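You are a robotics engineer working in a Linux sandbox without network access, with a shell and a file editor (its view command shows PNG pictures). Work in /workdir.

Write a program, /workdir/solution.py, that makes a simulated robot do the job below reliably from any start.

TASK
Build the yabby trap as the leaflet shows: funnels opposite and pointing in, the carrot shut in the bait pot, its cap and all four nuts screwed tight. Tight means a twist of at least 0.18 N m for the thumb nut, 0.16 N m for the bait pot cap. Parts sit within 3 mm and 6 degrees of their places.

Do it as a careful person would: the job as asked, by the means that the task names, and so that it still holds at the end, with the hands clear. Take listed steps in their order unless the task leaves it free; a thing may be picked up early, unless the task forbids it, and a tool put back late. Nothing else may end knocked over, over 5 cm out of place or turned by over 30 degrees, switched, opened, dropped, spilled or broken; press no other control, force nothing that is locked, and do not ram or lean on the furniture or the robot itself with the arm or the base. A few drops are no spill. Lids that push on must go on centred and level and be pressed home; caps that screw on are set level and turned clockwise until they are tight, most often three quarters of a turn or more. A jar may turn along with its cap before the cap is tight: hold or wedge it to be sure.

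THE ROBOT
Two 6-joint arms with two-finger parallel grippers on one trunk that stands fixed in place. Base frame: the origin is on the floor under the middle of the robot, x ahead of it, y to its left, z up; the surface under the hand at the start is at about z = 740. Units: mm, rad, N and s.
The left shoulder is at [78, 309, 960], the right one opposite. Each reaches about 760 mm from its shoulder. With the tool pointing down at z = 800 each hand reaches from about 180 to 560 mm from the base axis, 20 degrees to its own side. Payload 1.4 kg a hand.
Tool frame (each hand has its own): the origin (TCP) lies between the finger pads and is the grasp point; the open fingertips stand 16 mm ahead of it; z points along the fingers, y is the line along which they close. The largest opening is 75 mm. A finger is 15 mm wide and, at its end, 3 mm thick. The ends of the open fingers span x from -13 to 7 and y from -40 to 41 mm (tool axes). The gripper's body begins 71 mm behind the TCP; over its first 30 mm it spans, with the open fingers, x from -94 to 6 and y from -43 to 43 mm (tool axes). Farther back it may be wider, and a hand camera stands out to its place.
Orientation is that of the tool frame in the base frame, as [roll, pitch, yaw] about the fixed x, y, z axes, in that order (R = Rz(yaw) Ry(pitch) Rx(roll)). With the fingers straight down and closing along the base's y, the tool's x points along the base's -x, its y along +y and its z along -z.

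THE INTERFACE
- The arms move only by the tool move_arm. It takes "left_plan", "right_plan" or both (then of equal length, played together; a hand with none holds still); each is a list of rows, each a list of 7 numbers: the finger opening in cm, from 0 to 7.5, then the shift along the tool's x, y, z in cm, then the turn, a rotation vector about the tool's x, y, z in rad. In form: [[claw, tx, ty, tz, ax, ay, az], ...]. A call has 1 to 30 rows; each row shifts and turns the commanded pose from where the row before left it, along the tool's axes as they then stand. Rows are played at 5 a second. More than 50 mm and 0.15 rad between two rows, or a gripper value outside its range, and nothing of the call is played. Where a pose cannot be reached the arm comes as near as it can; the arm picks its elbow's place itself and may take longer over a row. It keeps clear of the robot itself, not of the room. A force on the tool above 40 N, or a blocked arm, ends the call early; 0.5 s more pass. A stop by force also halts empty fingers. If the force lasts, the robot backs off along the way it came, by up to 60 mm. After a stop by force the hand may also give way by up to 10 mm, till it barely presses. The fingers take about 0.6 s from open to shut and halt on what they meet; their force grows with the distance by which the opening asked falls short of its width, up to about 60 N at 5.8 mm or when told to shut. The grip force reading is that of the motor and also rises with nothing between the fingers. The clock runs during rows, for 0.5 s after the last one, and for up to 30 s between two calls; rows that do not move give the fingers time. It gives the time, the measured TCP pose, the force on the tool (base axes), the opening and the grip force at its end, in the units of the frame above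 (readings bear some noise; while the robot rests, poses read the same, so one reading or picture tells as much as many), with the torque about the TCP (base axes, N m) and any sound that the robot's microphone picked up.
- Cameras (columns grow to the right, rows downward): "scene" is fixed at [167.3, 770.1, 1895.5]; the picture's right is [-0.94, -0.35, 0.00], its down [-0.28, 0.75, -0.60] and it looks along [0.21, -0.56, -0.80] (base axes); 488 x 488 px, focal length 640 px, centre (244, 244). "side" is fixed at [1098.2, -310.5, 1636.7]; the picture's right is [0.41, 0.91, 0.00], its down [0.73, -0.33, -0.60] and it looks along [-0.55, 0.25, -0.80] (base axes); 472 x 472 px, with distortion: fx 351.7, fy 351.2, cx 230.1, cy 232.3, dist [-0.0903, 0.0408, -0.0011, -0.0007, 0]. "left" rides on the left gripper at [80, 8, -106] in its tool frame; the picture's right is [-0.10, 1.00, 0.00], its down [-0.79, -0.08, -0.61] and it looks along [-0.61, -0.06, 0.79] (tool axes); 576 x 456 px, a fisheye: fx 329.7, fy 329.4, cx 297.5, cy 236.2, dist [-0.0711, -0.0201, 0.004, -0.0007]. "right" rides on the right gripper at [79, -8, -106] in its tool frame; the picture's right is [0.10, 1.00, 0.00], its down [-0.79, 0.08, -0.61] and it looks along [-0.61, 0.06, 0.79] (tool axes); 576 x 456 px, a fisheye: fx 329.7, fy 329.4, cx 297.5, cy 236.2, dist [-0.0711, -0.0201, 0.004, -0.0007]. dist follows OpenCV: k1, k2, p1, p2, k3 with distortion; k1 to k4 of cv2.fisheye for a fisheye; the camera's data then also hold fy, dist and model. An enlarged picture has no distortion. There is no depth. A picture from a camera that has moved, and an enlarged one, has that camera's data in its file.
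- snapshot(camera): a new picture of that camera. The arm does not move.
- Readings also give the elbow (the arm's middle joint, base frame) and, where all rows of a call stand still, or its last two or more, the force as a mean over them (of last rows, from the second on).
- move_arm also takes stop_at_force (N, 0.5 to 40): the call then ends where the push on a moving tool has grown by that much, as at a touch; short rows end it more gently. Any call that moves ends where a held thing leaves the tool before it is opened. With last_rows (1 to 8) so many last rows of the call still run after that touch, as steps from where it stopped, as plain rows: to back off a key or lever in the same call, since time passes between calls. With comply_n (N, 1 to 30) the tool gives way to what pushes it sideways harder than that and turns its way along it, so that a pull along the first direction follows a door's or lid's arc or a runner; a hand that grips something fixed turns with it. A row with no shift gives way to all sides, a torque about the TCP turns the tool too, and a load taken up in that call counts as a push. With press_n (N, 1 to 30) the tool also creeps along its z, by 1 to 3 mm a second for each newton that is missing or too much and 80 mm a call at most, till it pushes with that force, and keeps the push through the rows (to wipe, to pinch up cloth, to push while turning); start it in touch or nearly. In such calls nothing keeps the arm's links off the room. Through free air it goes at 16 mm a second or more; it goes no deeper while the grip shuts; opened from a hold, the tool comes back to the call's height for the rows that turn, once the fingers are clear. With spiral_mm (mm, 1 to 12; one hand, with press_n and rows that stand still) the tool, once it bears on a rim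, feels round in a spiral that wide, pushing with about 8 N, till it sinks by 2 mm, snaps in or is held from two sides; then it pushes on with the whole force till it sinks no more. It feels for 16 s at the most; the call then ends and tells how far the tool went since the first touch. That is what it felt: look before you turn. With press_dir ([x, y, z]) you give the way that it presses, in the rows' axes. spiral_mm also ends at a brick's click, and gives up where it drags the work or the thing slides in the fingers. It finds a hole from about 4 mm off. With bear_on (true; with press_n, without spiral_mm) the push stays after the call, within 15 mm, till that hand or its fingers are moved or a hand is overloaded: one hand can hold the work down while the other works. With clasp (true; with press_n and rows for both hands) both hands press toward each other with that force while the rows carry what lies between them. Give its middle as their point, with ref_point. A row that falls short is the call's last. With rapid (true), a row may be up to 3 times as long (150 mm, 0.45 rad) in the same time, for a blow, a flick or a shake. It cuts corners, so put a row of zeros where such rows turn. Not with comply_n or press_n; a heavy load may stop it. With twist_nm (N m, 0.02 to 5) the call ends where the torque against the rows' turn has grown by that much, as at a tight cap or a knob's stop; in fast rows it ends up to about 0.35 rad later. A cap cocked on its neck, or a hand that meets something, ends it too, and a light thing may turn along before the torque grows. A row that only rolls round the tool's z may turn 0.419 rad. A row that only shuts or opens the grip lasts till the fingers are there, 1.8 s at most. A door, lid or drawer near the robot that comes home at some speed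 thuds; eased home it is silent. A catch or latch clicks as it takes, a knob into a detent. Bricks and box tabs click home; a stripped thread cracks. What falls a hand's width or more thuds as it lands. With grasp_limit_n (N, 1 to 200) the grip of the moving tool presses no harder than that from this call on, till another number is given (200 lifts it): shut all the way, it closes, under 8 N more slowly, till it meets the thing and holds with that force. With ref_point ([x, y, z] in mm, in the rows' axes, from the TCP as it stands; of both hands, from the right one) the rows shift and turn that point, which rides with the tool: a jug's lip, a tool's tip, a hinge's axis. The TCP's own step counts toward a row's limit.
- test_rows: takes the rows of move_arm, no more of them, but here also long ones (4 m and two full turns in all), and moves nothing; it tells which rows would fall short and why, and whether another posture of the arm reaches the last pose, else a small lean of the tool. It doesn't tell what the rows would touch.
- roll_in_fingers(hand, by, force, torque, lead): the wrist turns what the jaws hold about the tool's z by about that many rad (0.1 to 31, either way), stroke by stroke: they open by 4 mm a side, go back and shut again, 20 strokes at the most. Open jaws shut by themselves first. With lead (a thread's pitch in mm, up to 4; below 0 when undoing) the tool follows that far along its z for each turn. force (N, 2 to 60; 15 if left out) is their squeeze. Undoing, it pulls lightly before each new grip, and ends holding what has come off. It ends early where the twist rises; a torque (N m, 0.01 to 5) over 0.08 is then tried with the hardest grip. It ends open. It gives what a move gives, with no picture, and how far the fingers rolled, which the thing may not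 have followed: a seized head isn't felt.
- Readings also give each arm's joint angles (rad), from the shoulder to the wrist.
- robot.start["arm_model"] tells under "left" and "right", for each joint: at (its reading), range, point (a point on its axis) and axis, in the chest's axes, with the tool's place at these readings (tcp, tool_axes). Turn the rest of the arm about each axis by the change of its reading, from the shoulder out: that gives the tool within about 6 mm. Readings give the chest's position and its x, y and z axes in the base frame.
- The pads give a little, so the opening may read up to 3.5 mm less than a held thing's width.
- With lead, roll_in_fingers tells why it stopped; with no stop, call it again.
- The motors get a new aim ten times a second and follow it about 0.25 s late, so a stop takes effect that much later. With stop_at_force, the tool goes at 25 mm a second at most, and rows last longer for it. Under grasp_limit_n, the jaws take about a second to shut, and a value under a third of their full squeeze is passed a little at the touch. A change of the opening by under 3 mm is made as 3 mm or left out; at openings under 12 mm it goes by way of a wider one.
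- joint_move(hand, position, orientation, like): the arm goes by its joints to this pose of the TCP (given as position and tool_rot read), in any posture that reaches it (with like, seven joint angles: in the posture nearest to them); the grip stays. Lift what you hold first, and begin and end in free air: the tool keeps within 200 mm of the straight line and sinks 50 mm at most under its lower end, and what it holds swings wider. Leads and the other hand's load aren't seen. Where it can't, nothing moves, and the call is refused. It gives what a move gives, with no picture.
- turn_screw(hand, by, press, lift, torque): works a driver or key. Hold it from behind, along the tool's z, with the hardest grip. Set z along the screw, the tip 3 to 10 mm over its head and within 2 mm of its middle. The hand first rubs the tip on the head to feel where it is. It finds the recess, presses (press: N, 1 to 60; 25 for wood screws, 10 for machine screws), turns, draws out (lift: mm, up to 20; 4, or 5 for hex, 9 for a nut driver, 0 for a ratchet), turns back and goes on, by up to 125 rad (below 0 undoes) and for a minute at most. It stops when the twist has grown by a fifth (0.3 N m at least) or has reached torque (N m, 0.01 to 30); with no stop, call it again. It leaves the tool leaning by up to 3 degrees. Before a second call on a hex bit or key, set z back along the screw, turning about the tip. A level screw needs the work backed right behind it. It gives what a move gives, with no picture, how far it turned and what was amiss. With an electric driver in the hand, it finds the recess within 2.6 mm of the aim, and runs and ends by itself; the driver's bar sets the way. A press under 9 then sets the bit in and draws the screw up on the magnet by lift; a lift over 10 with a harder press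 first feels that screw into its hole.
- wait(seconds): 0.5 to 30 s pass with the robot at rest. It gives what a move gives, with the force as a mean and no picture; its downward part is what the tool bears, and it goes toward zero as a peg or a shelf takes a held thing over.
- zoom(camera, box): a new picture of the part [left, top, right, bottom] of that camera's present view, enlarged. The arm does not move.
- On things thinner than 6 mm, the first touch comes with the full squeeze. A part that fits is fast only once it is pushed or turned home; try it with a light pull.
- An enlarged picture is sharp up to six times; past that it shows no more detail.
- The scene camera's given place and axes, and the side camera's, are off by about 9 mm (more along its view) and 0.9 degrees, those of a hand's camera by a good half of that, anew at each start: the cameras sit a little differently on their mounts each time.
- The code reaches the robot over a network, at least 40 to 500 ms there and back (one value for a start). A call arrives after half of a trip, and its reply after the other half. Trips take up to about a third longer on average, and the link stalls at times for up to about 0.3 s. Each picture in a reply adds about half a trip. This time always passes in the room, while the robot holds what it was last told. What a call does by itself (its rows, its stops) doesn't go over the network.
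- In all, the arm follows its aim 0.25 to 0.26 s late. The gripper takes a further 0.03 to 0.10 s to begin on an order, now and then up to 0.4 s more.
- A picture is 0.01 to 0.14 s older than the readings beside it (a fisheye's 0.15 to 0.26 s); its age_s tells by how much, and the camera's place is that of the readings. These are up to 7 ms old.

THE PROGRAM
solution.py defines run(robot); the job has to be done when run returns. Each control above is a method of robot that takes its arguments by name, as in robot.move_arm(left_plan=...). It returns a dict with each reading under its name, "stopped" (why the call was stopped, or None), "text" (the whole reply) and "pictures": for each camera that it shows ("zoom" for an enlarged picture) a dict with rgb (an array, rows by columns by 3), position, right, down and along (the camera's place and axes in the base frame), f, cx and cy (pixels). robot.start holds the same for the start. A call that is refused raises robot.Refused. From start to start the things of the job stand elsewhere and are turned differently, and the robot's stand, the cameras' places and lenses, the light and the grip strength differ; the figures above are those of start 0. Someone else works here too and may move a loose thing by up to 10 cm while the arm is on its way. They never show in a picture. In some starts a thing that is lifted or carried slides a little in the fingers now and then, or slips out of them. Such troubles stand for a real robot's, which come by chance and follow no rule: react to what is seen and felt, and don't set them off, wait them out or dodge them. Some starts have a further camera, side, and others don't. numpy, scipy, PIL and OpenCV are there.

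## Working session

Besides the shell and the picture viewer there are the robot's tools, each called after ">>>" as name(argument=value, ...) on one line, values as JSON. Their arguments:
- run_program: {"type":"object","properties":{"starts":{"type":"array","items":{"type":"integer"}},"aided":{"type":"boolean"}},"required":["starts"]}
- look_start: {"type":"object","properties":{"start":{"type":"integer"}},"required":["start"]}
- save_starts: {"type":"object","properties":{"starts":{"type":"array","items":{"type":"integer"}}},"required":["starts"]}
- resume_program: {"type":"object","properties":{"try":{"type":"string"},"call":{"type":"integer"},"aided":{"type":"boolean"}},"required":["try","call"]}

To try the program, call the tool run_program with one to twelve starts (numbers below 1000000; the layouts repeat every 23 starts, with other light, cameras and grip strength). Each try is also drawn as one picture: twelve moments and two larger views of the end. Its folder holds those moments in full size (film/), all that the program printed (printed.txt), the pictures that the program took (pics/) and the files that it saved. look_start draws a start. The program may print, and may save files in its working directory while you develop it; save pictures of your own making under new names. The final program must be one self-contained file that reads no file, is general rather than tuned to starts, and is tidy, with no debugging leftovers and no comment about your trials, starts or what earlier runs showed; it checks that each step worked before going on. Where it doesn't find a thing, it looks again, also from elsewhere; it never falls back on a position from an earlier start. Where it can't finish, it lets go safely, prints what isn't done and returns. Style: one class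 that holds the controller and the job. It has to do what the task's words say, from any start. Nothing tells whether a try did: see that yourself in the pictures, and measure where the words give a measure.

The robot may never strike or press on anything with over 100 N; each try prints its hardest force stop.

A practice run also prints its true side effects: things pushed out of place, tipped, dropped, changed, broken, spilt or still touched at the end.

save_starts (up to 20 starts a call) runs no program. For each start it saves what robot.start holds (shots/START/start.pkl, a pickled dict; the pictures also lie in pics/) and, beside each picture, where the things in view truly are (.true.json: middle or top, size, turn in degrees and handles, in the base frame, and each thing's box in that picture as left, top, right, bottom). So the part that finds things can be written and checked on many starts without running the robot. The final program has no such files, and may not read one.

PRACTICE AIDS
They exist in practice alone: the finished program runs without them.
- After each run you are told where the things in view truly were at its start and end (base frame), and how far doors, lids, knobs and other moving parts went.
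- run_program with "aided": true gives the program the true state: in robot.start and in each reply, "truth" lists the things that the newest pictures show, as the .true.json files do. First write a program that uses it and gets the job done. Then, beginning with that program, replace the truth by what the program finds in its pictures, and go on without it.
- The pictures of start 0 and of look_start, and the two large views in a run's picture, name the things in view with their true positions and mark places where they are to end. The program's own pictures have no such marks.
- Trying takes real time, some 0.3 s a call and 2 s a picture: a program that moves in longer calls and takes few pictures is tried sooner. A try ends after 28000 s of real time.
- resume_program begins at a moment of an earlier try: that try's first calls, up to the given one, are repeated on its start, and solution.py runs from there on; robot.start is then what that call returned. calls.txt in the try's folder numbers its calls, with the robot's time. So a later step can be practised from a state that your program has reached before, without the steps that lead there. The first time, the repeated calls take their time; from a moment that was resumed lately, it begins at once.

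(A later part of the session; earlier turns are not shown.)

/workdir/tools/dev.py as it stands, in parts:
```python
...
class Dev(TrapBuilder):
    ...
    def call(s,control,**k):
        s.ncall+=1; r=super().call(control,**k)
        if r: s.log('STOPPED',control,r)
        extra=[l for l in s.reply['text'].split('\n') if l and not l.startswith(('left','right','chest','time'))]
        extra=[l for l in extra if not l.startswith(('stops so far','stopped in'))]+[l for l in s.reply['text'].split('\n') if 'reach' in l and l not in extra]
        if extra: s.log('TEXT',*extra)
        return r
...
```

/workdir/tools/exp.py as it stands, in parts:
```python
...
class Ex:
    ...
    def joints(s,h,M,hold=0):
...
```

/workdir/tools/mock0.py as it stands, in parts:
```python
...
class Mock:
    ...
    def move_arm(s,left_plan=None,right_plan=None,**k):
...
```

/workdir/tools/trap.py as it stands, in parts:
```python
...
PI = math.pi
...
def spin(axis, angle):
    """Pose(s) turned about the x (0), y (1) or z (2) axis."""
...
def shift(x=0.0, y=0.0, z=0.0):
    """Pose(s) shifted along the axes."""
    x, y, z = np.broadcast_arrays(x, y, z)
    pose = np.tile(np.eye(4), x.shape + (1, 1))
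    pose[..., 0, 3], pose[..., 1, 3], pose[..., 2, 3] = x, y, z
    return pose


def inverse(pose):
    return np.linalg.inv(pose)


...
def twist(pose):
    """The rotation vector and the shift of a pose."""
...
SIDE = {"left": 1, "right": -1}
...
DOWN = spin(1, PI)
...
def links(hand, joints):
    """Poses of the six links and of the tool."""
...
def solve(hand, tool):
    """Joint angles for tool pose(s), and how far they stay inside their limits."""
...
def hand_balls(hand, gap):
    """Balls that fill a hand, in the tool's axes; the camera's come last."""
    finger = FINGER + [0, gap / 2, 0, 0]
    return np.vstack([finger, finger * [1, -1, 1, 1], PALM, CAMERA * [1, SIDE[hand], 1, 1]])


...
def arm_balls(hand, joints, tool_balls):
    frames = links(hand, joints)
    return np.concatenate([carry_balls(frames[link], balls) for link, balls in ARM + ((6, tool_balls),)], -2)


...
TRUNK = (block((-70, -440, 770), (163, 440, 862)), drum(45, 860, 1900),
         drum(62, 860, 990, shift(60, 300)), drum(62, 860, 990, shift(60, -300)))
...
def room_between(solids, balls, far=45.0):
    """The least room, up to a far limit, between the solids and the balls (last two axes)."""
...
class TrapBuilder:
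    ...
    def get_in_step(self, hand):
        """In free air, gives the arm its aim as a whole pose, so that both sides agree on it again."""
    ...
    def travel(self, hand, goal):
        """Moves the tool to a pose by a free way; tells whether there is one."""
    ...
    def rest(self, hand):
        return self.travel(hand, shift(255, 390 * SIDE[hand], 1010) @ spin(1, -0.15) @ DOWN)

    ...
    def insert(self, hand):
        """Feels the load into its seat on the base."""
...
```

```bash
cd /workdir; sed -n 767,872p runs/039_start325/log.txt | cut -c1-230
```

```text
 275  459  > mount post
 275  459   > fetch post
 275  459    > recheck
 277  459     fit 420 scene base match 0.87 n 127 surprise 0.5 stout -0.1 move [-0.  -0.   0.1  0.3 -0.  -0. ]
 277  459     fit 421 side base match 0.93 n 88 surprise 0.8 stout -0.2 move [-0.   0.   0.   0.5  0.   0.1]
 277  459     fit 422 scene rim match 0.99 n 69 surprise 1.1 stout 0.1 move [ 0.   0.  -0.   0.4  0.6  0.5]
 277  459     fit 423 side rim match 1.00 n 71 surprise 0.6 stout 0.3 move [-0.  -0.   0.  -0.1 -0.4 -0.4]
 277  459     fit 424 scene nut none
 277  459     fit 425 side nut match 0.99 n 14 surprise 1.0 stout -0.4 move [-0.  -0.   0.   0.9  0.6  0.1]
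 277  459     fit 426 scene nut none
 277  459     fit 427 side nut none
 277  459     fit 428 scene nut none
 277  459     fit 429 side nut match 0.98 n 13 surprise 0.8 stout -0.5 move [-0.  -0.   0.   0.3  0.3 -0. ]
 277  459     fit 430 scene nut match 0.99 n 13 surprise 0.4 stout -0.3 move [-0.  -0.  -0.  -0.1 -0.2  0.1]
 277  459     fit 431 side nut match 0.98 n 13 surprise 0.6 stout -0.4 move [ 0.  -0.   0.   0.2  0.4 -0.2]
 277  459     fit 432 scene post match 0.74 n 28 surprise 0.5 stout -0.4 move [ 0. -0. -0. -0. -0.  0.]
 277  459     fit 433 side post match 0.74 n 18 surprise 1.0 stout -0.9 move [ 0.  -0.   0.  -0.4  0.2  0.3]
 277  459     fit 434 scene post match 0.71 n 22 surprise 0.2 stout 0.1 move [-0.  0.  0.  0. -0. -0.]
 277  459     fit 435 side post match 0.93 n 10 surprise 0.7 stout -0.7 move [ 0. -0. -0.  0.  0.  0.]
 277  459     fit 436 scene post match 0.75 n 20 surprise 0.5 stout -0.1 move [ 0.   0.  -0.  -0.  -0.4 -0. ]
 277  459     fit 437 side post none
 277  459     > search
 277  459    > take post@359,633 choice(left tilt 20 at [-2.1  0.  88.8] goal P(197 138 750 y-2 t0) cost 0.86)
 277  459     > go left P(346 615 885 y-127 t20) P(352 623 857 y-127 t20) P(359 631 829 y-127 t20) P(359 631 859 y-127 t20)
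 280  469     fit 438 left post match 0.80 n 219 surprise 0.5 stout 0.0 move [ 0.  -0.  -0.1 -0.2  0.1  0.2]
 283  473     fit 439 left post match 0.77 n 195 surprise 1.0 stout -0.1 move [ 0.   0.1 -0.1 -0.5 -0.2 -0.5]
 286  476     fit 440 left post match 0.75 n 190 surprise 0.7 stout -0.0 move [ 0.  -0.   0.1  0.2  0.   0.2]
 287  478     grip 0 l tcp [358.2 631.4 829.1] lag [ 2  6 -6  2 -4  2] F [-1.2, -0.1, 0.2] T [0.01, -0.03, -0.02] gap 21.5 54.2
 288  480   < fetch post@358,632 
 288  480   > insert left
 288  480    > go left P(195 139 996 y178 t20) P(195 139 971 y178 t20) P(195 139 839 y178 t20)
 290  489    > aim_at left P(197 138 894 y-2 t0) [left]
 291  489     fit 441 left base match 0.81 n 197 surprise 1.3 stout -0.4 move [-0.   0.  -0.2  0.  -0.9  0.2]
 291  489     fit 442 left post match 0.81 n 131 surprise 0.9 stout 0.0 move [-0.3 -0.2  0.6  0.3 -0.8 -0.1]
 292  489     fit 443 left base match 0.84 n 294 surprise 1.8 stout -0.2 move [-0.  -0.   0.  -0.1  0.3  0.4]
 292  489     fit 444 left post match 0.77 n 151 surprise 1.4 stout -0.1 move [ 0.1 -0.   0.2 -0.1  0.2  0.1]
 292  489    < aim_at True 
 293  491    > aim_at left P(197 138 882 y-2 t0) [left]
 294  491     fit 445 left base match 0.83 n 190 surprise 1.4 stout -0.5 move [ 0.   0.   0.1  0.3  0.5 -0.2]
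 294  491     fit 446 left post match 0.79 n 124 surprise 0.3 stout -0.0 move [-0.1  0.1  0.1 -0.1 -0.1 -0. ]
 295  491     fit 447 left base match 0.85 n 281 surprise 2.1 stout -0.2 move [-0.  -0.   0.1  0.1  0.2  0.2]
 295  491     fit 448 left post match 0.73 n 151 surprise 1.6 stout -0.1 move [ 0.1 -0.1  0.   0.   0.2  0.1]
 295  491    < aim_at True 
 295  491    > tap_in left P(197 139 882 y-2 t0)
 296  494     pushed miss [-0.2 -0.5  1.1] l tcp [195.3 138.5 969.4] lag [-13 -10   3  -8 -16 -19] F [0.4, -1.8, 0.6] T [0.04, 0.02, 0.01] gap 21.5 54.4
 296  494     > wiggle left P(197 139 882 y-2 t0) 0
 297  495      pushed miss [-0.5 -0.  -2.4] l tcp [195.  139.  966.9] lag [ -8   4   7  14 -13 -12] F [-0.7, -1.4, 1.7] T [-0.02, -0.02, -0.01] gap 21.5 54.1
 297  495     < wiggle [-1.1  0.5 -4.3] 
 297  495     > wiggle left P(196 139 882 y-2 t0) 2
 298  501      pushed miss [ 1.4 -1.  -7.4] l tcp [195.9 138.4 959.6] lag [ -9  -7  -2  30 -16 -17] F [-0.9, -0.7, -2.0] T [-0.08, -0.12, 0.03] gap 21.5 53.8
 298  501     < wiggle [  0.2   0.5 -11.6] 
 298  501    < tap_in True 
 299  503    grip 0 l tcp [195.5 137.9 959.7] lag [ -4  -5  -3  32  -9 -12] F [0.7, -1.3, 0.0] T [-0.08, -0.11, 0.02] gap 21.8 17.0
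 299  503    > lower left P(197 139 750 y-2 t0)
 300  504     pushed miss [ 2.4 -1.4  0.2] l tcp [197.8 137.5 934.9] lag [ -3   8   9   4 -12  -7] F [-0.2, 2.0, 2.7] T [0.03, -0.13, 0.03] gap 21.8 16.4
 301  506     pushed miss [ 0.9 -1.  -1. ] l tcp [196.3 138.  908.9] lag [-12   8   4   5 -16  -7] F [-1.2, 0.6, 2.3] T [0.07, -0.16, -0.03] gap 21.8 16.7
 302  508     pushed miss [ 0.7 -0.9 -2.7] l tcp [196.2 138.  881.3] lag [ -7   0   3   9 -14  -9] F [0.4, -0.2, 2.2] T [0.04, -0.01, -0.05] gap 21.8 15.7
 303  509     pushed miss [ 0.4 -0.6 -2.9] l tcp [195.9 138.4 853.4] lag [-4  1  1 11 -7 -7] F [-0.3, -0.4, 1.5] T [0.07, -0.09, 0.03] gap 21.8 16.5
 304  511     pushed miss [ 0.4 -0.6 -1. ] l tcp [195.9 138.4 838.3] lag [-4  5  7  2 -7 -7] F [-0.8, -0.3, 3.9] T [-0.06, -0.08, 0.01] gap 21.8 16.4
 304  511    > wiggle left P(197 139 750 y-2 t0) 1.50 0.03 2.00
 305  513     TEXT left hand out of reach, approached as far as the arm can: row 10 (row 10: the arm would meet the robot's body; short by 6.0 mm and 0.017 rad)
 305  513     pushed miss [-0.8  0.9 -0.7] l tcp [194.7 139.9 837.6] lag [-1 29  6 13 -5 23] F [0.2, -3.9, 5.0] T [0.08, -0.05, 0.03] gap 21.8 16.6
 305  513    < wiggle [-1.7  0.9 -1.7] 
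 305  513   > release left
 306  514    pushed miss [1.4 0.6 0.8] l tcp [196.1 140.5 838.4] lag [  4   9 -10  10  20  32] F [-2.5, -4.7, -1.6] T [-0.05, -0.12, 0.17] gap 21.8 17.2
 307  516    grip 48 l tcp [194.4 151.3 838.3] lag [  4  13 -13 -26 -11  42] F [-0.7, -1.1, 0.9] T [-0.1, 0.03, 0.03] gap 47.7 0.1
 308  517   > height_over_seat post@197,138
 309  517    fit 449 left base match 0.72 n 204 surprise 1.5 stout -0.4 move [-0.1  0.  -0.1 -0.4  0.1  0.4]
 309  517    fit 450 left base match 0.70 n 204 surprise 1.3 stout -0.6 move [-0.1 -0.  -0.2 -0.5  0.2  0.5]
 309  517    fit 451 left base match 0.73 n 197 surprise 1.0 stout -0.7 move [-0.1 -0.  -0.  -0.4 -0.2  0.4]
 309  517    fit 452 left post match 0.35 n 38 surprise 2.0 stout -0.5 move [ 0.1  0.1  0.8  0.1 -0.5  5. ] LOW
 309  517    fit 453 left post match 0.49 n 38 surprise 3.1 stout -0.4 move [ 0.3 -0.   3.3 -0.3 -3.5  2.1]
 309  517    fit 454 left post match 0.49 n 35 surprise 2.7 stout 1.0 move [ 0.  -0.1  4.2 -7.3 -2.9 -1.9]
 310  517    fit 455 right base match 0.85 n 160 surprise 1.3 stout -0.1 move [ 0.1  0.1 -0.  -1.4 -0.7  0.2]
 310  517    fit 456 right post none
 310  517    fit 457 right post none
 310  517    fit 458 right post none
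 310  517    > view left [post@196,138 base@305,23] [197.2 138.8 806.2] [170 350]
 312  523    < view True 
 313  523    fit 459 left base match 0.76 n 352 surprise 0.9 stout -0.2 move [-0.  -0.  -0.1 -0.1 -0.5  0.2]
 313  523    fit 460 left post match 0.26 n 76 surprise 3.4 stout -0.3 move [ 0.1  0.1  0.8 -1.6 -1.2  4.7] LOW
 313  523    fit 461 left post match 0.49 n 72 surprise 5.8 stout -0.8 move [ 0.1 -1.6  0.2 -4.8 -0.1  1.8]
 313  523    fit 462 left post match 0.50 n 75 surprise 3.4 stout 0.2 move [-0.5 -1.8 -0.  -4.5 -0.5  7.2]
 313  523    > view right [post@196,138 base@305,23] [197.2 138.8 806.2] [170 350]
 314  529    < view True 
 315  529    fit 463 right base match 0.83 n 238 surprise 2.2 stout -0.4 move [-0.   0.   0.3 -0.4  1.5 -0.3]
 315  529    fit 464 right post match 0.69 n 52 surprise 3.1 stout 0.7 move [-0.   0.2 -1.2  1.8 -0.   3.5]
 315  529    fit 465 right post match 0.74 n 50 surprise 2.7 stout 0.5 move [-0.1  0.1 -3.4  2.5  0.1  3.3]
 315  529    fit 466 right post match 0.78 n 55 surprise 2.7 stout 1.1 move [-0.3  0.1 -4.6  2.7  1.   3.8]
 315  529   < height_over_seat 3.51 
 315  529  < mount SETBACK the post stands 4 mm too high
 315  529  > recover
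 315  529   > search
 315  529  > mount post
 315  529   > press_again post@198,139
 315  529    > take post@198,139 choice(left tilt 10 at [-0.6  0.  89. ] goal P(197 140 750 y-2 t0) cost 0.99)
 315  529     > go left P(188 140 902 y177 t10) P(193 140 872 y177 t10) P(198 140 843 y177 t10) P(198 140 873 y177 t10)
 315  529      > rest right
 316  535      < rest True 
 318  538     fit 467 left post match 0.42 n 116 surprise 2.7 stout 1.2 move [-0.1  0.   1.4 -1.6 -1.  -0.2] LOW
 318  538     fit 468 left post match 0.47 n 117 surprise 3.1 stout 1.1 move [-0.1 -0.1  1.4 -4.1 -1.1 -1. ]
 318  538     fit 469 left post match 0.58 n 130 surprise 3.6 stout 1.5 move [-0.  -0.1  4.   8.9  5.3 -2.3]
 318  538     > lose post@198,139 is not where it was
 318  538     < lose the post is not where it was 
 318  538    < take SETBACK the post is not where it was
 318  538   < press_again SETBACK the post is not where it was
```

```bash
cd /workdir; sed -n 444,535p runs/039_start326/log.txt | cut -c1-230 | grep -v "fit .* scene\|fit .* side"
```

```text
 178  300  > mount post
 178  300   > fetch post
 178  300    > recheck
 180  300     > search
 180  300    > take post@488,369 choice(left tilt 20 at [ 0.   2.1 88.8] goal P(202 80 750 y87 t0) cost 1.00)
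 180  300     > go left P(474 387 885 y128 t20) P(480 379 857 y128 t20) P(487 371 829 y128 t20) P(487 371 859 y128 t20)
 182  306     fit 246 left post match 0.77 n 212 surprise 1.8 stout 0.3 move [-0.1  0.   0.4  0.3  0.1  0.1]
 184  309     fit 247 left post match 0.79 n 155 surprise 0.7 stout -0.1 move [-0.   0.1 -0.  -0.3 -0.3 -0.1]
 185  311     grip 0 l tcp [487.5 371.1 827.6] lag [ 3  5 11 -4  9  9] F [-1.8, -0.5, 1.0] T [-0.04, -0.03, -0.03] gap 21.4 50.5
 186  312   < fetch post@486,369 
 186  312   > insert left
 186  312    > go left P(200 80 995 y177 t20) P(200 80 970 y177 t20) P(200 80 838 y177 t20)
 187  319    > aim_at left P(202 80 894 y87 t0) [left]
 188  319     fit 248 left base match 0.71 n 203 surprise 0.8 stout -0.3 move [ 0.   0.  -0.1 -0.4 -0.4 -0.1]
 188  319     fit 249 left base match 0.70 n 202 surprise 0.5 stout -0.3 move [ 0.   0.  -0.1 -0.4 -0.4 -0.2]
 188  319     fit 250 left base match 0.72 n 200 surprise 0.5 stout -0.3 move [ 0.   0.  -0.1 -0.4 -0.3 -0.2]
 188  319     fit 251 left post match 0.82 n 118 surprise 0.9 stout -0.1 move [-0.1  0.7 -0.1 -1.2 -0.6  0.1]
 189  319     fit 252 left base match 0.72 n 303 surprise 2.4 stout -0.3 move [ 0.  -0.1  0.1 -0.1  0.3  0.5]
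 189  319     fit 253 left post match 0.79 n 123 surprise 1.2 stout -0.3 move [-0.  -0.1 -0.   0.2  0.1  0.1]
 189  319    < aim_at True 
 190  322    > aim_at left P(201 80 882 y87 t0) [left]
 191  322     fit 254 left base match 0.70 n 192 surprise 0.8 stout -0.5 move [-0.  -0.  -0.   0.1 -0.5  0.1]
 191  322     fit 255 left base match 0.72 n 189 surprise 0.6 stout -0.5 move [ 0.   0.  -0.1  0.3 -0.5 -0. ]
 191  322     fit 256 left base match 0.71 n 188 surprise 0.5 stout -0.5 move [-0.   0.  -0.   0.2 -0.5  0. ]
 191  322     fit 257 left post match 0.82 n 116 surprise 0.5 stout -0.0 move [ 0.   0.   0.1 -0.1 -0.3 -0.1]
 192  322     fit 258 left base match 0.66 n 256 surprise 2.4 stout -0.3 move [-0.  -0.1  0.   0.1  0.2  0.4]
 192  322     fit 259 left post match 0.77 n 125 surprise 1.6 stout -0.2 move [ 0.  -0.1 -0.1  0.2  0.2  0. ]
 192  322    < aim_at True 
 192  322    > tap_in left P(201 79 882 y87 t0)
 193  324     pushed miss [ 0.5 -0.9  0.3] l tcp [199.3  78.5 967. ] lag [-2  4 10 -6 -6  2] F [-0.2, 1.2, 0.9] T [0.03, 0.06, 0.03] gap 21.4 50.7
 193  324     > wiggle left P(201 79 882 y87 t0) 0
 194  326      pushed miss [-0.   0.5 -4. ] l tcp [198.9  79.9 963. ] lag [ 0 -2  8 16 -4  2] F [2.0, -2.3, 0.7] T [0.04, -0.02, -0.01] gap 21.4 51.0
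 194  326     < wiggle [-0.1  1.  -6.7] 
 194  326    < tap_in True 
 195  326    grip 0 l tcp [198.7  79.8 963. ] lag [-1 -2  8 16 -4  1] F [0.5, -1.4, -0.3] T [0.01, 0.0, -0.05] gap 21.8 18.1
 195  326    > lower left P(201 80 750 y87 t0)
 196  328     pushed miss [ 5.2 -0.7  5.8] l tcp [203.9  78.9 943.9] lag [  1  21  23  -4 -20   9] F [-0.4, -0.5, 5.7] T [0.05, -0.21, 0.0] gap 21.8 14.7
 196  328     > wiggle left P(201 80 850 y87 t0) 1.50
 197  335      pushed miss [-0.1 -0.5 -7.4] l tcp [198.8  79.1 930.6] lag [ 3  8 -5 25 -9  3] F [0.7, 1.6, -0.4] T [-0.05, -0.09, 0.04] gap 21.8 14.1
 197  335     < wiggle [-0.5  0.2 -7.4] 
 198  336     pushed miss [-0.  -0.1 -0.9] l tcp [198.8  79.4 904.6] lag [-1  8 10 -1  1  0] F [0.3, -1.1, 0.8] T [0.08, 0.0, 0.03] gap 21.8 14.5
 199  338     pushed miss [-0.3  0.  -1.5] l tcp [198.5  79.6 878.2] lag [-2 11  5  3 -2  0] F [-0.4, -0.2, 1.1] T [0.04, 0.06, -0.05] gap 21.8 14.6
 200  339     pushed miss [ 0.2  0.3 -1.8] l tcp [199.   79.8 851.4] lag [ 1  8  6  4  1 -2] F [0.1, 0.1, 1.7] T [0.12, 0.01, 0.01] gap 21.8 14.8
 201  341     pushed miss [ 0.2  0.1 -1.2] l tcp [199.   79.7 836.5] lag [0 9 8 2 1 3] F [0.2, 0.5, 1.9] T [0.0, 0.0, -0.01] gap 21.8 14.6
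 201  341    > wiggle left P(201 80 750 y87 t0) 1.50 0.03 2.00
 202  343     TEXT left hand out of reach, approached as far as the arm can: row 10 (row 10: the arm would meet the robot's body; short by 5.0 mm and 0.017 rad)
 202  343     pushed miss [ 0.8  2.9 -1.3] l tcp [199.6  82.5 835.2] lag [  1  33  15  17 -10  38] F [0.4, -5.4, 2.8] T [-0.12, -0.08, 0.09] gap 21.8 14.5
 202  343    < wiggle [ 0.7  3.5 -2.5] 
 202  343   > release left
 203  344    pushed miss [ 1.3 -1.   1.7] l tcp [200.8  81.5 836.9] lag [ 0  9 -4 15 21 31] F [0.7, -6.0, -2.9] T [-0.13, 0.05, 0.14] gap 21.8 14.5
 204  345    grip 48 l tcp [198.8  92.3 836.6] lag [  0  12  -8 -23   1  40] F [1.0, -3.0, -1.8] T [-0.12, 0.02, 0.05] gap 47.7 0.1
 205  347   > height_over_seat post@201,79
 206  347    fit 260 left base match 0.68 n 219 surprise 1.3 stout -0.6 move [-0.1 -0.  -0.1 -0.6 -0.2  0.5]
 206  347    fit 261 left base match 0.69 n 220 surprise 0.8 stout -0.6 move [-0.1 -0.  -0.1 -0.7 -0.2  0.4]
 206  347    fit 262 left base match 0.71 n 223 surprise 0.8 stout -0.6 move [-0.1 -0.  -0.1 -0.8 -0.1  0.5]
 206  347    fit 263 left post match 0.49 n 39 surprise 3.2 stout -0.4 move [-0.  -0.4  2.1 -1.6  0.3  3. ]
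 206  347    fit 264 left post match 0.45 n 41 surprise 2.2 stout -0.5 move [ 0.1 -0.2  2.3 -2.1 -1.1  1.6] LOW
 206  347    fit 265 left post match 0.51 n 41 surprise 2.3 stout -1.1 move [ 0.3 -0.2  2.9 -2.9 -6.1 -1.9]
 207  347    fit 266 right base match 0.79 n 230 surprise 0.9 stout -0.2 move [ 0.   0.1 -0.1 -0.4 -0.2 -0.3]
 207  347    fit 267 right post none
 207  347    fit 268 right post none
 207  347    fit 269 right post none
 207  347    > view left [post@200,78 base@307,-37] [201.1  79.5 806.2] [170 350]
 209  356    < view True 
 210  356    fit 270 left base match 0.81 n 382 surprise 2.3 stout -0.4 move [ 0.1 -0.  -0.1  1.6  1.4 -0.3]
 210  356    fit 271 left post match 0.42 n 96 surprise 2.3 stout -1.7 move [-0.1 -0.  -0.2 -0.1  0.6  1. ] LOW
 210  356    fit 272 left post match 0.58 n 100 surprise 4.1 stout 2.7 move [-0.1  0.  -0.1  2.5  4.6  0.1]
 210  356    fit 273 left post match 0.56 n 96 surprise 2.9 stout 2.6 move [-0.1 -0.2 -0.2  3.4  4.3  0.3]
 210  356   < height_over_seat 2.97 
 210  356  < mount None cpu 4
 210  356  SAVED s210
 210  356  left root [ -0.2 -13.9   0.   -0.3  -0.3  -0.6] off [  6.6  -1.9  -5.1 -34.9  14.7   6.4] flex [0.  1.2 0.4 5.6 2.9 0. ] back [-1.9 -0.6 -0.4 -0.1 -0.9 -0.6] sag [-2.   7.5 -0.9 -4.4  0.   7.7] tool [-0.5 -0.2 -0.1 -0.4
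 210  356  right root [ -0.3 -21.3   0.   -0.2   0.4   0.3] off [ -4.8   9.7   2.8 -40.2  -4.8 -22.1] flex [0.  0.7 0.6 3.1 4.9 0. ] back [-2.3 -0.4 -0.3 -0.4 -0.8 -0.4] sag [-0.8 -1.8  1.5 -0.1  0.4 -2.1] tool [-0.2  0.1 -0.5 -1.
 210  356  > mount post
```

```bash
cd /workdir; grep -l "test_rows" tools/*.py runs/*/*.txt 2>/dev/null | head; grep -h "out of reach" runs/03[4-9]*/log.txt | cut -c1-260 | head -40; cat tools/exp.py | head -70
```

```text
runs/004_start0/calls.txt
runs/032_start231/calls.txt
runs/033_start1/calls.txt
 302  588     TEXT left hand out of reach, approached as far as the arm can: row 1 (row 1: the arm would meet the robot's body; short by 8.0 mm and 0.017 rad)
 105  191    TEXT left hand out of reach, approached as far as the arm can: row 2 (row 2: the arm would meet the robot's body; short by 7.0 mm and 0.0 rad)
 108  195     TEXT left hand out of reach, approached as far as the arm can: row 1 (row 1: the arm would meet the robot's body; short by 36.0 mm and 0.122 rad)
 303  469     TEXT left hand out of reach, approached as far as the arm can: row 1 (row 1: the arm would meet the robot's body; short by 4.0 mm and 0.017 rad)
 122  184    TEXT left hand out of reach, approached as far as the arm can: row 3 (row 3: the arm would meet the robot's body; short by 3.0 mm and 0.0 rad)
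 123  184    TEXT left hand out of reach, approached as far as the arm can: row 1 (row 1: the arm would meet the robot's body; short by 9.0 mm and 0.052 rad)
 124  186    TEXT left hand out of reach, approached as far as the arm can: row 3 (row 3: the arm would meet the robot's body; short by 3.0 mm and 0.0 rad)
 343  553     TEXT left hand out of reach, approached as far as the arm can: row 12 (row 12: the arm would meet the robot's body; short by 7.0 mm and 0.017 rad)
 346  556    TEXT left hand out of reach, approached as far as the arm can: row 1 (row 1: the arm would meet the robot's body; short by 22.0 mm and 0.017 rad)
  68   95     TEXT right hand out of reach, approached as far as the arm can: row 3 (row 3: the arm would meet the robot's body; short by 5.0 mm and 0.0 rad)
 114  187    TEXT left hand out of reach, approached as far as the arm can: row 2 (row 2: the arm would meet the robot's body; short by 4.0 mm and 0.0 rad)
 115  189    TEXT left hand out of reach, approached as far as the arm can: row 3 (row 3: the arm would meet the robot's body; short by 3.0 mm and 0.0 rad)
 116  190    TEXT left hand out of reach, approached as far as the arm can: row 4 (row 4: the arm would meet the robot's body; short by 3.0 mm and 0.0 rad)
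 234  393     TEXT left hand out of reach, approached as far as the arm can: row 21 (row 21: the arm would meet the robot's body; short by 4.0 mm and 0.017 rad)
 237  396    TEXT left hand out of reach, approached as far as the arm can: row 1 (row 1: the arm would meet the robot's body; short by 6.0 mm and 0.017 rad)
 905 1823   < fetch SETBACK the nut is out of reach
 905 1823  < mount SETBACK the nut is out of reach
 907 1823   < fetch SETBACK the nut is out of reach
 907 1823  < mount SETBACK the nut is out of reach
 909 1823   < fetch SETBACK the nut is out of reach
 909 1823  < mount SETBACK the nut is out of reach
 911 1823   < fetch SETBACK the nut is out of reach
 911 1823  < mount SETBACK the nut is out of reach
 913 1823   < fetch SETBACK the nut is out of reach
 913 1823  < mount SETBACK the nut is out of reach
 915 1823   < fetch SETBACK the nut is out of reach
 915 1823  < mount SETBACK the nut is out of reach
 917 1823   < fetch SETBACK the nut is out of reach
 917 1823  < mount SETBACK the nut is out of reach
 919 1823   < fetch SETBACK the nut is out of reach
 919 1823  < mount SETBACK the nut is out of reach
 234  431     TEXT left hand out of reach, approached as far as the arm can: row 11 (row 11: the arm would meet the robot's body; short by 3.0 mm and 0.035 rad)
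 237  434    TEXT left hand out of reach, approached as far as the arm can: row 1 (row 1: the arm would meet the robot's body; short by 4.0 mm and 0.017 rad)
 254  464     TEXT left hand out of reach, approached as far as the arm can: row 11 (row 11: the arm would meet the robot's body; short by 4.0 mm and 0.035 rad)
 212  376     TEXT left hand out of reach, approached as far as the arm can: row 11 (row 11: the arm would meet the robot's body; short by 5.0 mm and 0.035 rad)
 215  379    TEXT left hand out of reach, approached as far as the arm can: row 1 (row 1: the arm would meet the robot's body; short by 16.0 mm and 0.017 rad)
 275  462     TEXT left hand out of reach, approached as far as the arm can: row 12 (row 12: the arm would meet the robot's body; short by 3.0 mm and 0.017 rad)
 302  468     TEXT left hand out of reach, approached as far as the arm can: row 11 (row 11: the arm would meet the robot's body; short by 3.0 mm and 0.035 rad)
 305  471    TEXT left hand out of reach, approached as far as the arm can: row 3 (row 3: the arm would meet the robot's body; short by 10.0 mm and 0.0 rad)
 442  680     TEXT left hand out of reach, approached as far as the arm can: row 2 (row 2: the arm would meet the robot's body; short by 4.0 mm and 0.0 rad)
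import numpy as np, pickle, time
from kin import *
np.set_printoptions(precision=2,suppress=True,linewidth=200)
class Ex:
    def __init__(s,robot):
        s.robot=robot; s.r=robot.start; s.log=[]; s.cmd={h:s.pose(h) for h in SIDE}; s.claw={h:7.5 for h in SIDE}
    def pose(s,h): return T(Rot.from_euler('xyz',s.r[h+'_tool_rot']).as_matrix(),s.r[h+'_position'])
    def q(s,h): return np.array(s.r[h+'_joint angles'])[[0,1,3,4,5,6]]
    def call(s,n,**k):
        r=getattr(s.robot,n)(**k)
        if 'left_position' in r: s.r=r
        return r
    def rows(s,h,path,claw=None,**k):
        if claw is not None: s.claw[h]=claw
        rows=[]; C=s.cmd[h]
        for M in path:
            D=inv(C)@M; rows.append([s.claw[h],*(D[:3,3]/10),*rvec(D[:3,:3])]); C=M
        for i in range(0,len(rows),30):
            r=s.call('move_arm',**{h+'_plan':[[float(x) for x in w] for w in rows[i:i+30]]},**k)
            if r['stopped']: print('STOP',r['stopped']); s.cmd[h]=s.pose(h); return r
        s.cmd[h]=C; return r
    def line(s,h,M,step=25,claw=None,hold=0,**k):
        C=s.cmd[h]; v=rvec(C[:3,:3].T@M[:3,:3]); d=M[:3,3]-C[:3,3]
        n=int(max(1,np.ceil(np.linalg.norm(d)/step),np.ceil(np.linalg.norm(v)/0.12)))
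        return s.rows(h,[T(C[:3,:3]@rot(v*i/n),C[:3,3]+d*i/n) for i in range(1,n+1)]+[M]*hold,claw,**k)
    def joints(s,h,M,hold=0):
        q0=ik(h,s.cmd[h])[0]; q1,m=ik(h,M)
        if m<0: print('UNREACH',h,M[:3,3],q1,m); return None
        n=1
        while True:
            P=[fk(h,q0+(q1-q0)*i/n) for i in range(n+1)]
            if all(np.linalg.norm(a[:3,3]-b[:3,3])<35 and np.linalg.norm(rvec(a[:3,:3].T@b[:3,:3]))<0.13 for a,b in zip(P,P[1:])): break
            n+=1
        return s.rows(h,P[1:]+[P[-1]]*hold)
    def grip(s,h,claw,n=2,**k): return s.rows(h,[s.cmd[h]]*n,claw,**k)
    def snap(s,cam,box=None,tag=''):
        r=s.call('zoom',camera=cam,box=[float(b) for b in box]) if box is not None else s.call('snapshot',camera=cam)
        p=r['pictures']['zoom' if box is not None else cam]
        s.log.append(dict(tag=tag,cam=cam,pic=p,r={k:v for k,v in s.r.items() if k not in('pictures','text')},truth=r.get('truth'),cmd=dict(s.cmd)))
        return p
    def show(s,h,tag=''):
        r=s.r; D=inv(s.cmd[h])@s.pose(h)
        print(tag,h,'t',r['time'],'p',np.array(r[h+'_position']),'err',np.array(r[h+'_position'])-s.cmd[h][:3,3],np.degrees(s.cmd[h][:3,:3]@rvec(D[:3,:3])),'F',r[h+'_force'],'T',r[h+'_ft_torque'],'gap',r[h+'_finger_gap'],r[h+'_grip_force'])
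    def save(s): pickle.dump(s.log,open('log.pkl','wb'))
CAM={h:T(np.array([[-0.098*s,0.995,0],[-0.787,-0.077*s,-0.612],[-0.609,-0.06*s,0.791]]).T,[79.8,7.5*s,-106]) for h,s in SIDE.items()}
for h in CAM:
    u,_,v=np.linalg.svd(CAM[h][:3,:3]); CAM[h][:3,:3]=u@v
def aim(h,target,dist,az,el):
    """tool pose with the camera looking at target along azimuth az, el below the horizon"""
    z=np.array([np.cos(el)*np.cos(az),np.cos(el)*np.sin(az),-np.sin(el)])
    R=Rz(az)@Ry(-(np.pi/2-el-0.656))@DOWN
    c=R@CAM[h][:3,2]
    return T(R,np.array(target)-dist*c-R@CAM[h][:3,3])
def camT(p): 
    R=np.array([p['right'],p['down'],p['along']]).T; u,_,v=np.linalg.svd(R); return T(u@v,p['position'])
def project(p,X,C=None):
    C=camT(p) if C is None else C
    x=(np.atleast_2d(X)-C[:3,3])@C[:3,:3]
    f=np.array([p['f'],p.get('fy',p['f'])]); c=np.array([p['cx'],p['cy']])
    if p.get('model')=='fisheye':
        r=np.hypot(x[:,0],x[:,1])+1e-9; t=np.arctan2(r,x[:,2]); k=p['dist']
        td=t*(1+k[0]*t**2+k[1]*t**4+k[2]*t**6+k[3]*t**8); return x[:,:2]*(td/r)[:,None]*f+c
    u=x[:,:2]/x[:,2:]
    if p.get('model')=='radial':
        k=p['dist']; r2=(u**2).sum(1,keepdims=True); u=u*(1+k[0]*r2+k[1]*r2**2)
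    return u*f+c
```

```bash
cd /workdir; cat > solution.py <<'EOF'
import sys; sys.path.insert(0,'/workdir/tools')
from dev import *
def rows_of(poses,claw):
    st=[twist(x) for x in inverse(poses[:-1])@poses[1:]]
    return [[float(v) for v in (claw,*s[3:]/10,*s[:3])] for s in st]
def run(robot):
    s=Dev(robot); rng=np.random.default_rng(3); out=[]
    for hand in ('left','right'):
        side=SIDE[hand]
        s.travel(hand,shift(330,60*side,930)@DOWN); s.arms[hand].in_step=False; s.get_in_step(hand)
        here=links(hand,s.arms[hand].aim)[6]; n=0
        while n<(260 if hand=='left' else 60):
            y=rng.uniform(-170,200)*side; z=rng.uniform(755,900); tilt=rng.uniform(0,.8)
            bearing=math.atan2(y-300*side,140)+rng.normal()*.5
            roll=rng.uniform(-1.7,1.7) if rng.random()<.6 else -bearing+rng.normal()*.1
            R=spin(2,bearing)@spin(1,-tilt)@spin(2,roll)@DOWN if rng.random()<.5 else spin(2,rng.choice([0,-side*PI/2,-side*PI/4])+rng.normal()*.15)@spin(1,-tilt)@DOWN
            claw=rng.choice([2.2,4.8,7.5])
            xs=np.arange(400,120,-2.); P=shift(xs,y,z)@R; q,m=solve(hand,P)
            room=room_between(TRUNK,arm_balls(hand,q,hand_balls(hand,claw*10)),100.)
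            k=np.flatnonzero(room<45)
            if not len(k) or k[0]==0: continue
            k=k[0]
            if (m[k:k+30]<.05).any() or k+29>len(xs): continue
            poses=np.vstack([[here],[shift(z=max(0,930-z))@P[k]],P[k:k+28]])
            try: r=robot.test_rows(**{hand+'_plan':rows_of(poses,claw)})
            except robot.Refused as e: print('refused',e); n+=1; continue
            if n<4: print(r['text'],list(r))
            out.append((hand,claw,poses,r['text'])); n+=1
        if hand=='left':
            for step in (8,20):
                P=shift(np.arange(260,140,-step),80,840)@spin(1,-.3)@DOWN
                s.travel(hand,P[0]); s.arms[hand].aim=solve(hand,P[0])[0]; s.arms[hand].in_step=False; s.get_in_step(hand)
                print('before',s.reply['left_position'],s.reply['time'])
                r=robot.move_arm(left_plan=rows_of(np.vstack([P,shift(0,[20,40],0)@P[-1]]),7.5)); print(r['text'],r['stopped'])
                r=robot.move_arm(left_plan=rows_of(np.vstack([P[-1:],shift([20,40,60,60],0,0)@P[-1]]),7.5)); print(r['left_position'],r['left_tool_rot'],r['time'])
                s.call('wait',seconds=.5); s.arms[hand].aim=s.arms[hand].joints.copy(); s.arms[hand].in_step=False
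        s.rest(hand)
    pickle.dump(out,open('probe.pkl','wb'))
EOF
```

```text
(no output)
```

>>> run_program(starts=[0], aided=true)

```text
start 0: the program ran to its end; ended at 58 s after 340 calls; force stops 0; side effects: none; picture: runs/040_start0/film.png
truly, at the start (base frame, mm): yabby trap base middle [588.0, -44.0, 811.0], turned -91.0 degrees; corner post middle [363.0, 331.0, 796.0], turned -104.0 degrees; mesh wall middle [550.0, 136.0, 800.0], turned 4.0 degrees; corner post middle [613.0, 405.0, 796.0], turned -123.0 degrees; mesh wall middle [546.0, 190.0, 800.0], turned 4.0 degrees; corner post middle [481.0, 392.0, 796.0], turned -119.0 degrees; funnel wall middle [541.0, 253.0, 800.0], turned 4.0 degrees; corner post middle [535.0, 365.0, 796.0], turned -114.0 degrees; funnel wall middle [537.0, 307.0, 800.0], turned 4.0 degrees; carrot chunk middle [399.0, -448.0, 764.0], turned 129.0 degrees; top rim middle [716.0, -431.0, 764.0], turned -1.0 degrees; thumb nut middle [566.0, -226.0, 746.0], turned -148.0 degrees; thumb nut middle [497.0, -278.0, 746.0], turned -42.0 degrees; thumb nut middle [361.0, 4.0, 746.0], turned -156.0 degrees; thumb nut middle [508.0, -442.0, 746.0], turned -153.0 degrees; bait pot cap middle [364.0, -307.0, 752.0], turned -96.0 degrees
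truly, at the end (base frame, mm): yabby trap base middle [588.0, -44.0, 811.0], turned -91.0 degrees; corner post middle [363.0, 331.0, 796.0], turned -104.0 degrees; mesh wall middle [550.0, 136.0, 800.0], turned 4.0 degrees; corner post middle [613.0, 405.0, 796.0], turned -123.0 degrees; mesh wall middle [546.0, 190.0, 800.0], turned 4.0 degrees; corner post middle [481.0, 392.0, 796.0], turned -119.0 degrees; funnel wall middle [541.0, 253.0, 800.0], turned 4.0 degrees; corner post middle [535.0, 365.0, 796.0], turned -114.0 degrees; funnel wall middle [537.0, 307.0, 800.0], turned 4.0 degrees; carrot chunk middle [399.0, -448.0, 764.0], turned 129.0 degrees; top rim middle [716.0, -431.0, 764.0], turned -1.0 degrees; thumb nut middle [566.0, -226.0, 746.0], turned -148.0 degrees; thumb nut middle [497.0, -278.0, 746.0], turned -42.0 degrees; thumb nut middle [361.0, 4.0, 746.0], turned -156.0 degrees; thumb nut middle [508.0, -442.0, 746.0], turned -153.0 degrees; bait pot cap middle [364.0, -307.0, 752.0], turned -96.0 degrees
.028, 0.0, 2.365, 0.611, 1.827, 1.084]
left_elbow: [72.1, 276.1, 1224.0]
left hand out of reach, approached as far as the arm can: row 11 (row 11: the arm would meet the robot's body; short by 5.0 mm and 0.0 rad)
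right_position: [328.4, -217.8, 958.1]
right_tool_rot: [3.135, 0.002, -3.14]
right_force: [-0.2, -0.2, 0.3]
right_ft_torque: [0.04, -0.01, -0.03]
right_finger_gap: 74.9
right_grip_force: 0.0
right_joint angles: [0.255, 0.194, 0.0, 1.698, 1.246, 1.564, 0.253]
right_elbow: [129.0, -282.0, 1219.0]
left joints allow a turn about the tool's z of: [0.0, 0.0]
chest position: [-0.0, 0.1, 960.0]
chest axes: [[1.0, 0.0, 0.0], [0.0, 1.0, 0.0], [0.0, 0.0, 1.0]] None
[234.1, 83.6, 840.3] [3.136, 0.3, 3.14] 30.9
before [260.6, 79.6, 840.9] 35.9
time: 37.5
left_position: [177.2, 77.4, 839.2]
left_tool_rot: [3.14, 0.293, -3.141]
left_force: [2.7, -3.0, 0.6]
left_ft_torque: [-0.06, 0.06, 0.0]
left_finger_gap: 74.9
left_grip_force: 0.0
left_joint angles: [1.107, 0.035, 0.0, 2.363, 0.613, 1.833, 1.089]
left_elbow: [73.1, 274.0, 1224.1]
left hand out of reach, approached as far as the arm can: row 5 (row 5: the arm would meet the robot's body; short by 16.0 mm and 0.0 rad)
right_position: [328.3, -217.8, 958.1]
right_tool_rot: [3.135, 0.002, -3.14]
right_force: [0.1, -0.8, 0.5]
right_ft_torque: [-0.03, 0.0, 0.01]
right_finger_gap: 74.9
right_grip_force: 0.1
right_joint angles: [0.255, 0.194, 0.0, 1.698, 1.246, 1.564, 0.253]
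right_elbow: [129.0, -282.0, 1219.0]
left joints allow a turn about the tool's z of: [0.0, 0.0]
chest position: [-0.0, 0.1, 960.0]
chest axes: [[1.0, 0.0, 0.0], [0.0, 1.0, 0.0], [0.0, 0.0, 1.0]] None
[233.9, 81.5, 839.8] [3.135, 0.304, -3.141] 38.8
right hand would fall short: row 27, 28, 29 (row 27: the arm would meet the robot's body; short by 5.0 mm and 0.0 rad; no clear posture reaches the last pose from here; it does with the tool turned by [-0.227, 0.105, -0.07] rad about the base axes) ['stopped', 'text', 'right hand would fall short', 'truth', 'pictures']
every row is in reach ['stopped', 'text', 'every row is in reach', 'truth', 'pictures']
right hand would fall short: row 28, 29 (row 28: the arm would meet the robot's body; short by 4.0 mm and 0.0 rad; no clear posture reaches the last pose from here; it does with the tool turned by [-0.105, 0.244, 0.017] rad about the base axes) ['stopped', 'text', 'right hand would fall short', 'truth', 'pictures']
every row is in reach ['stopped', 'text', 'every row is in reach', 'truth', 'pictures']
```

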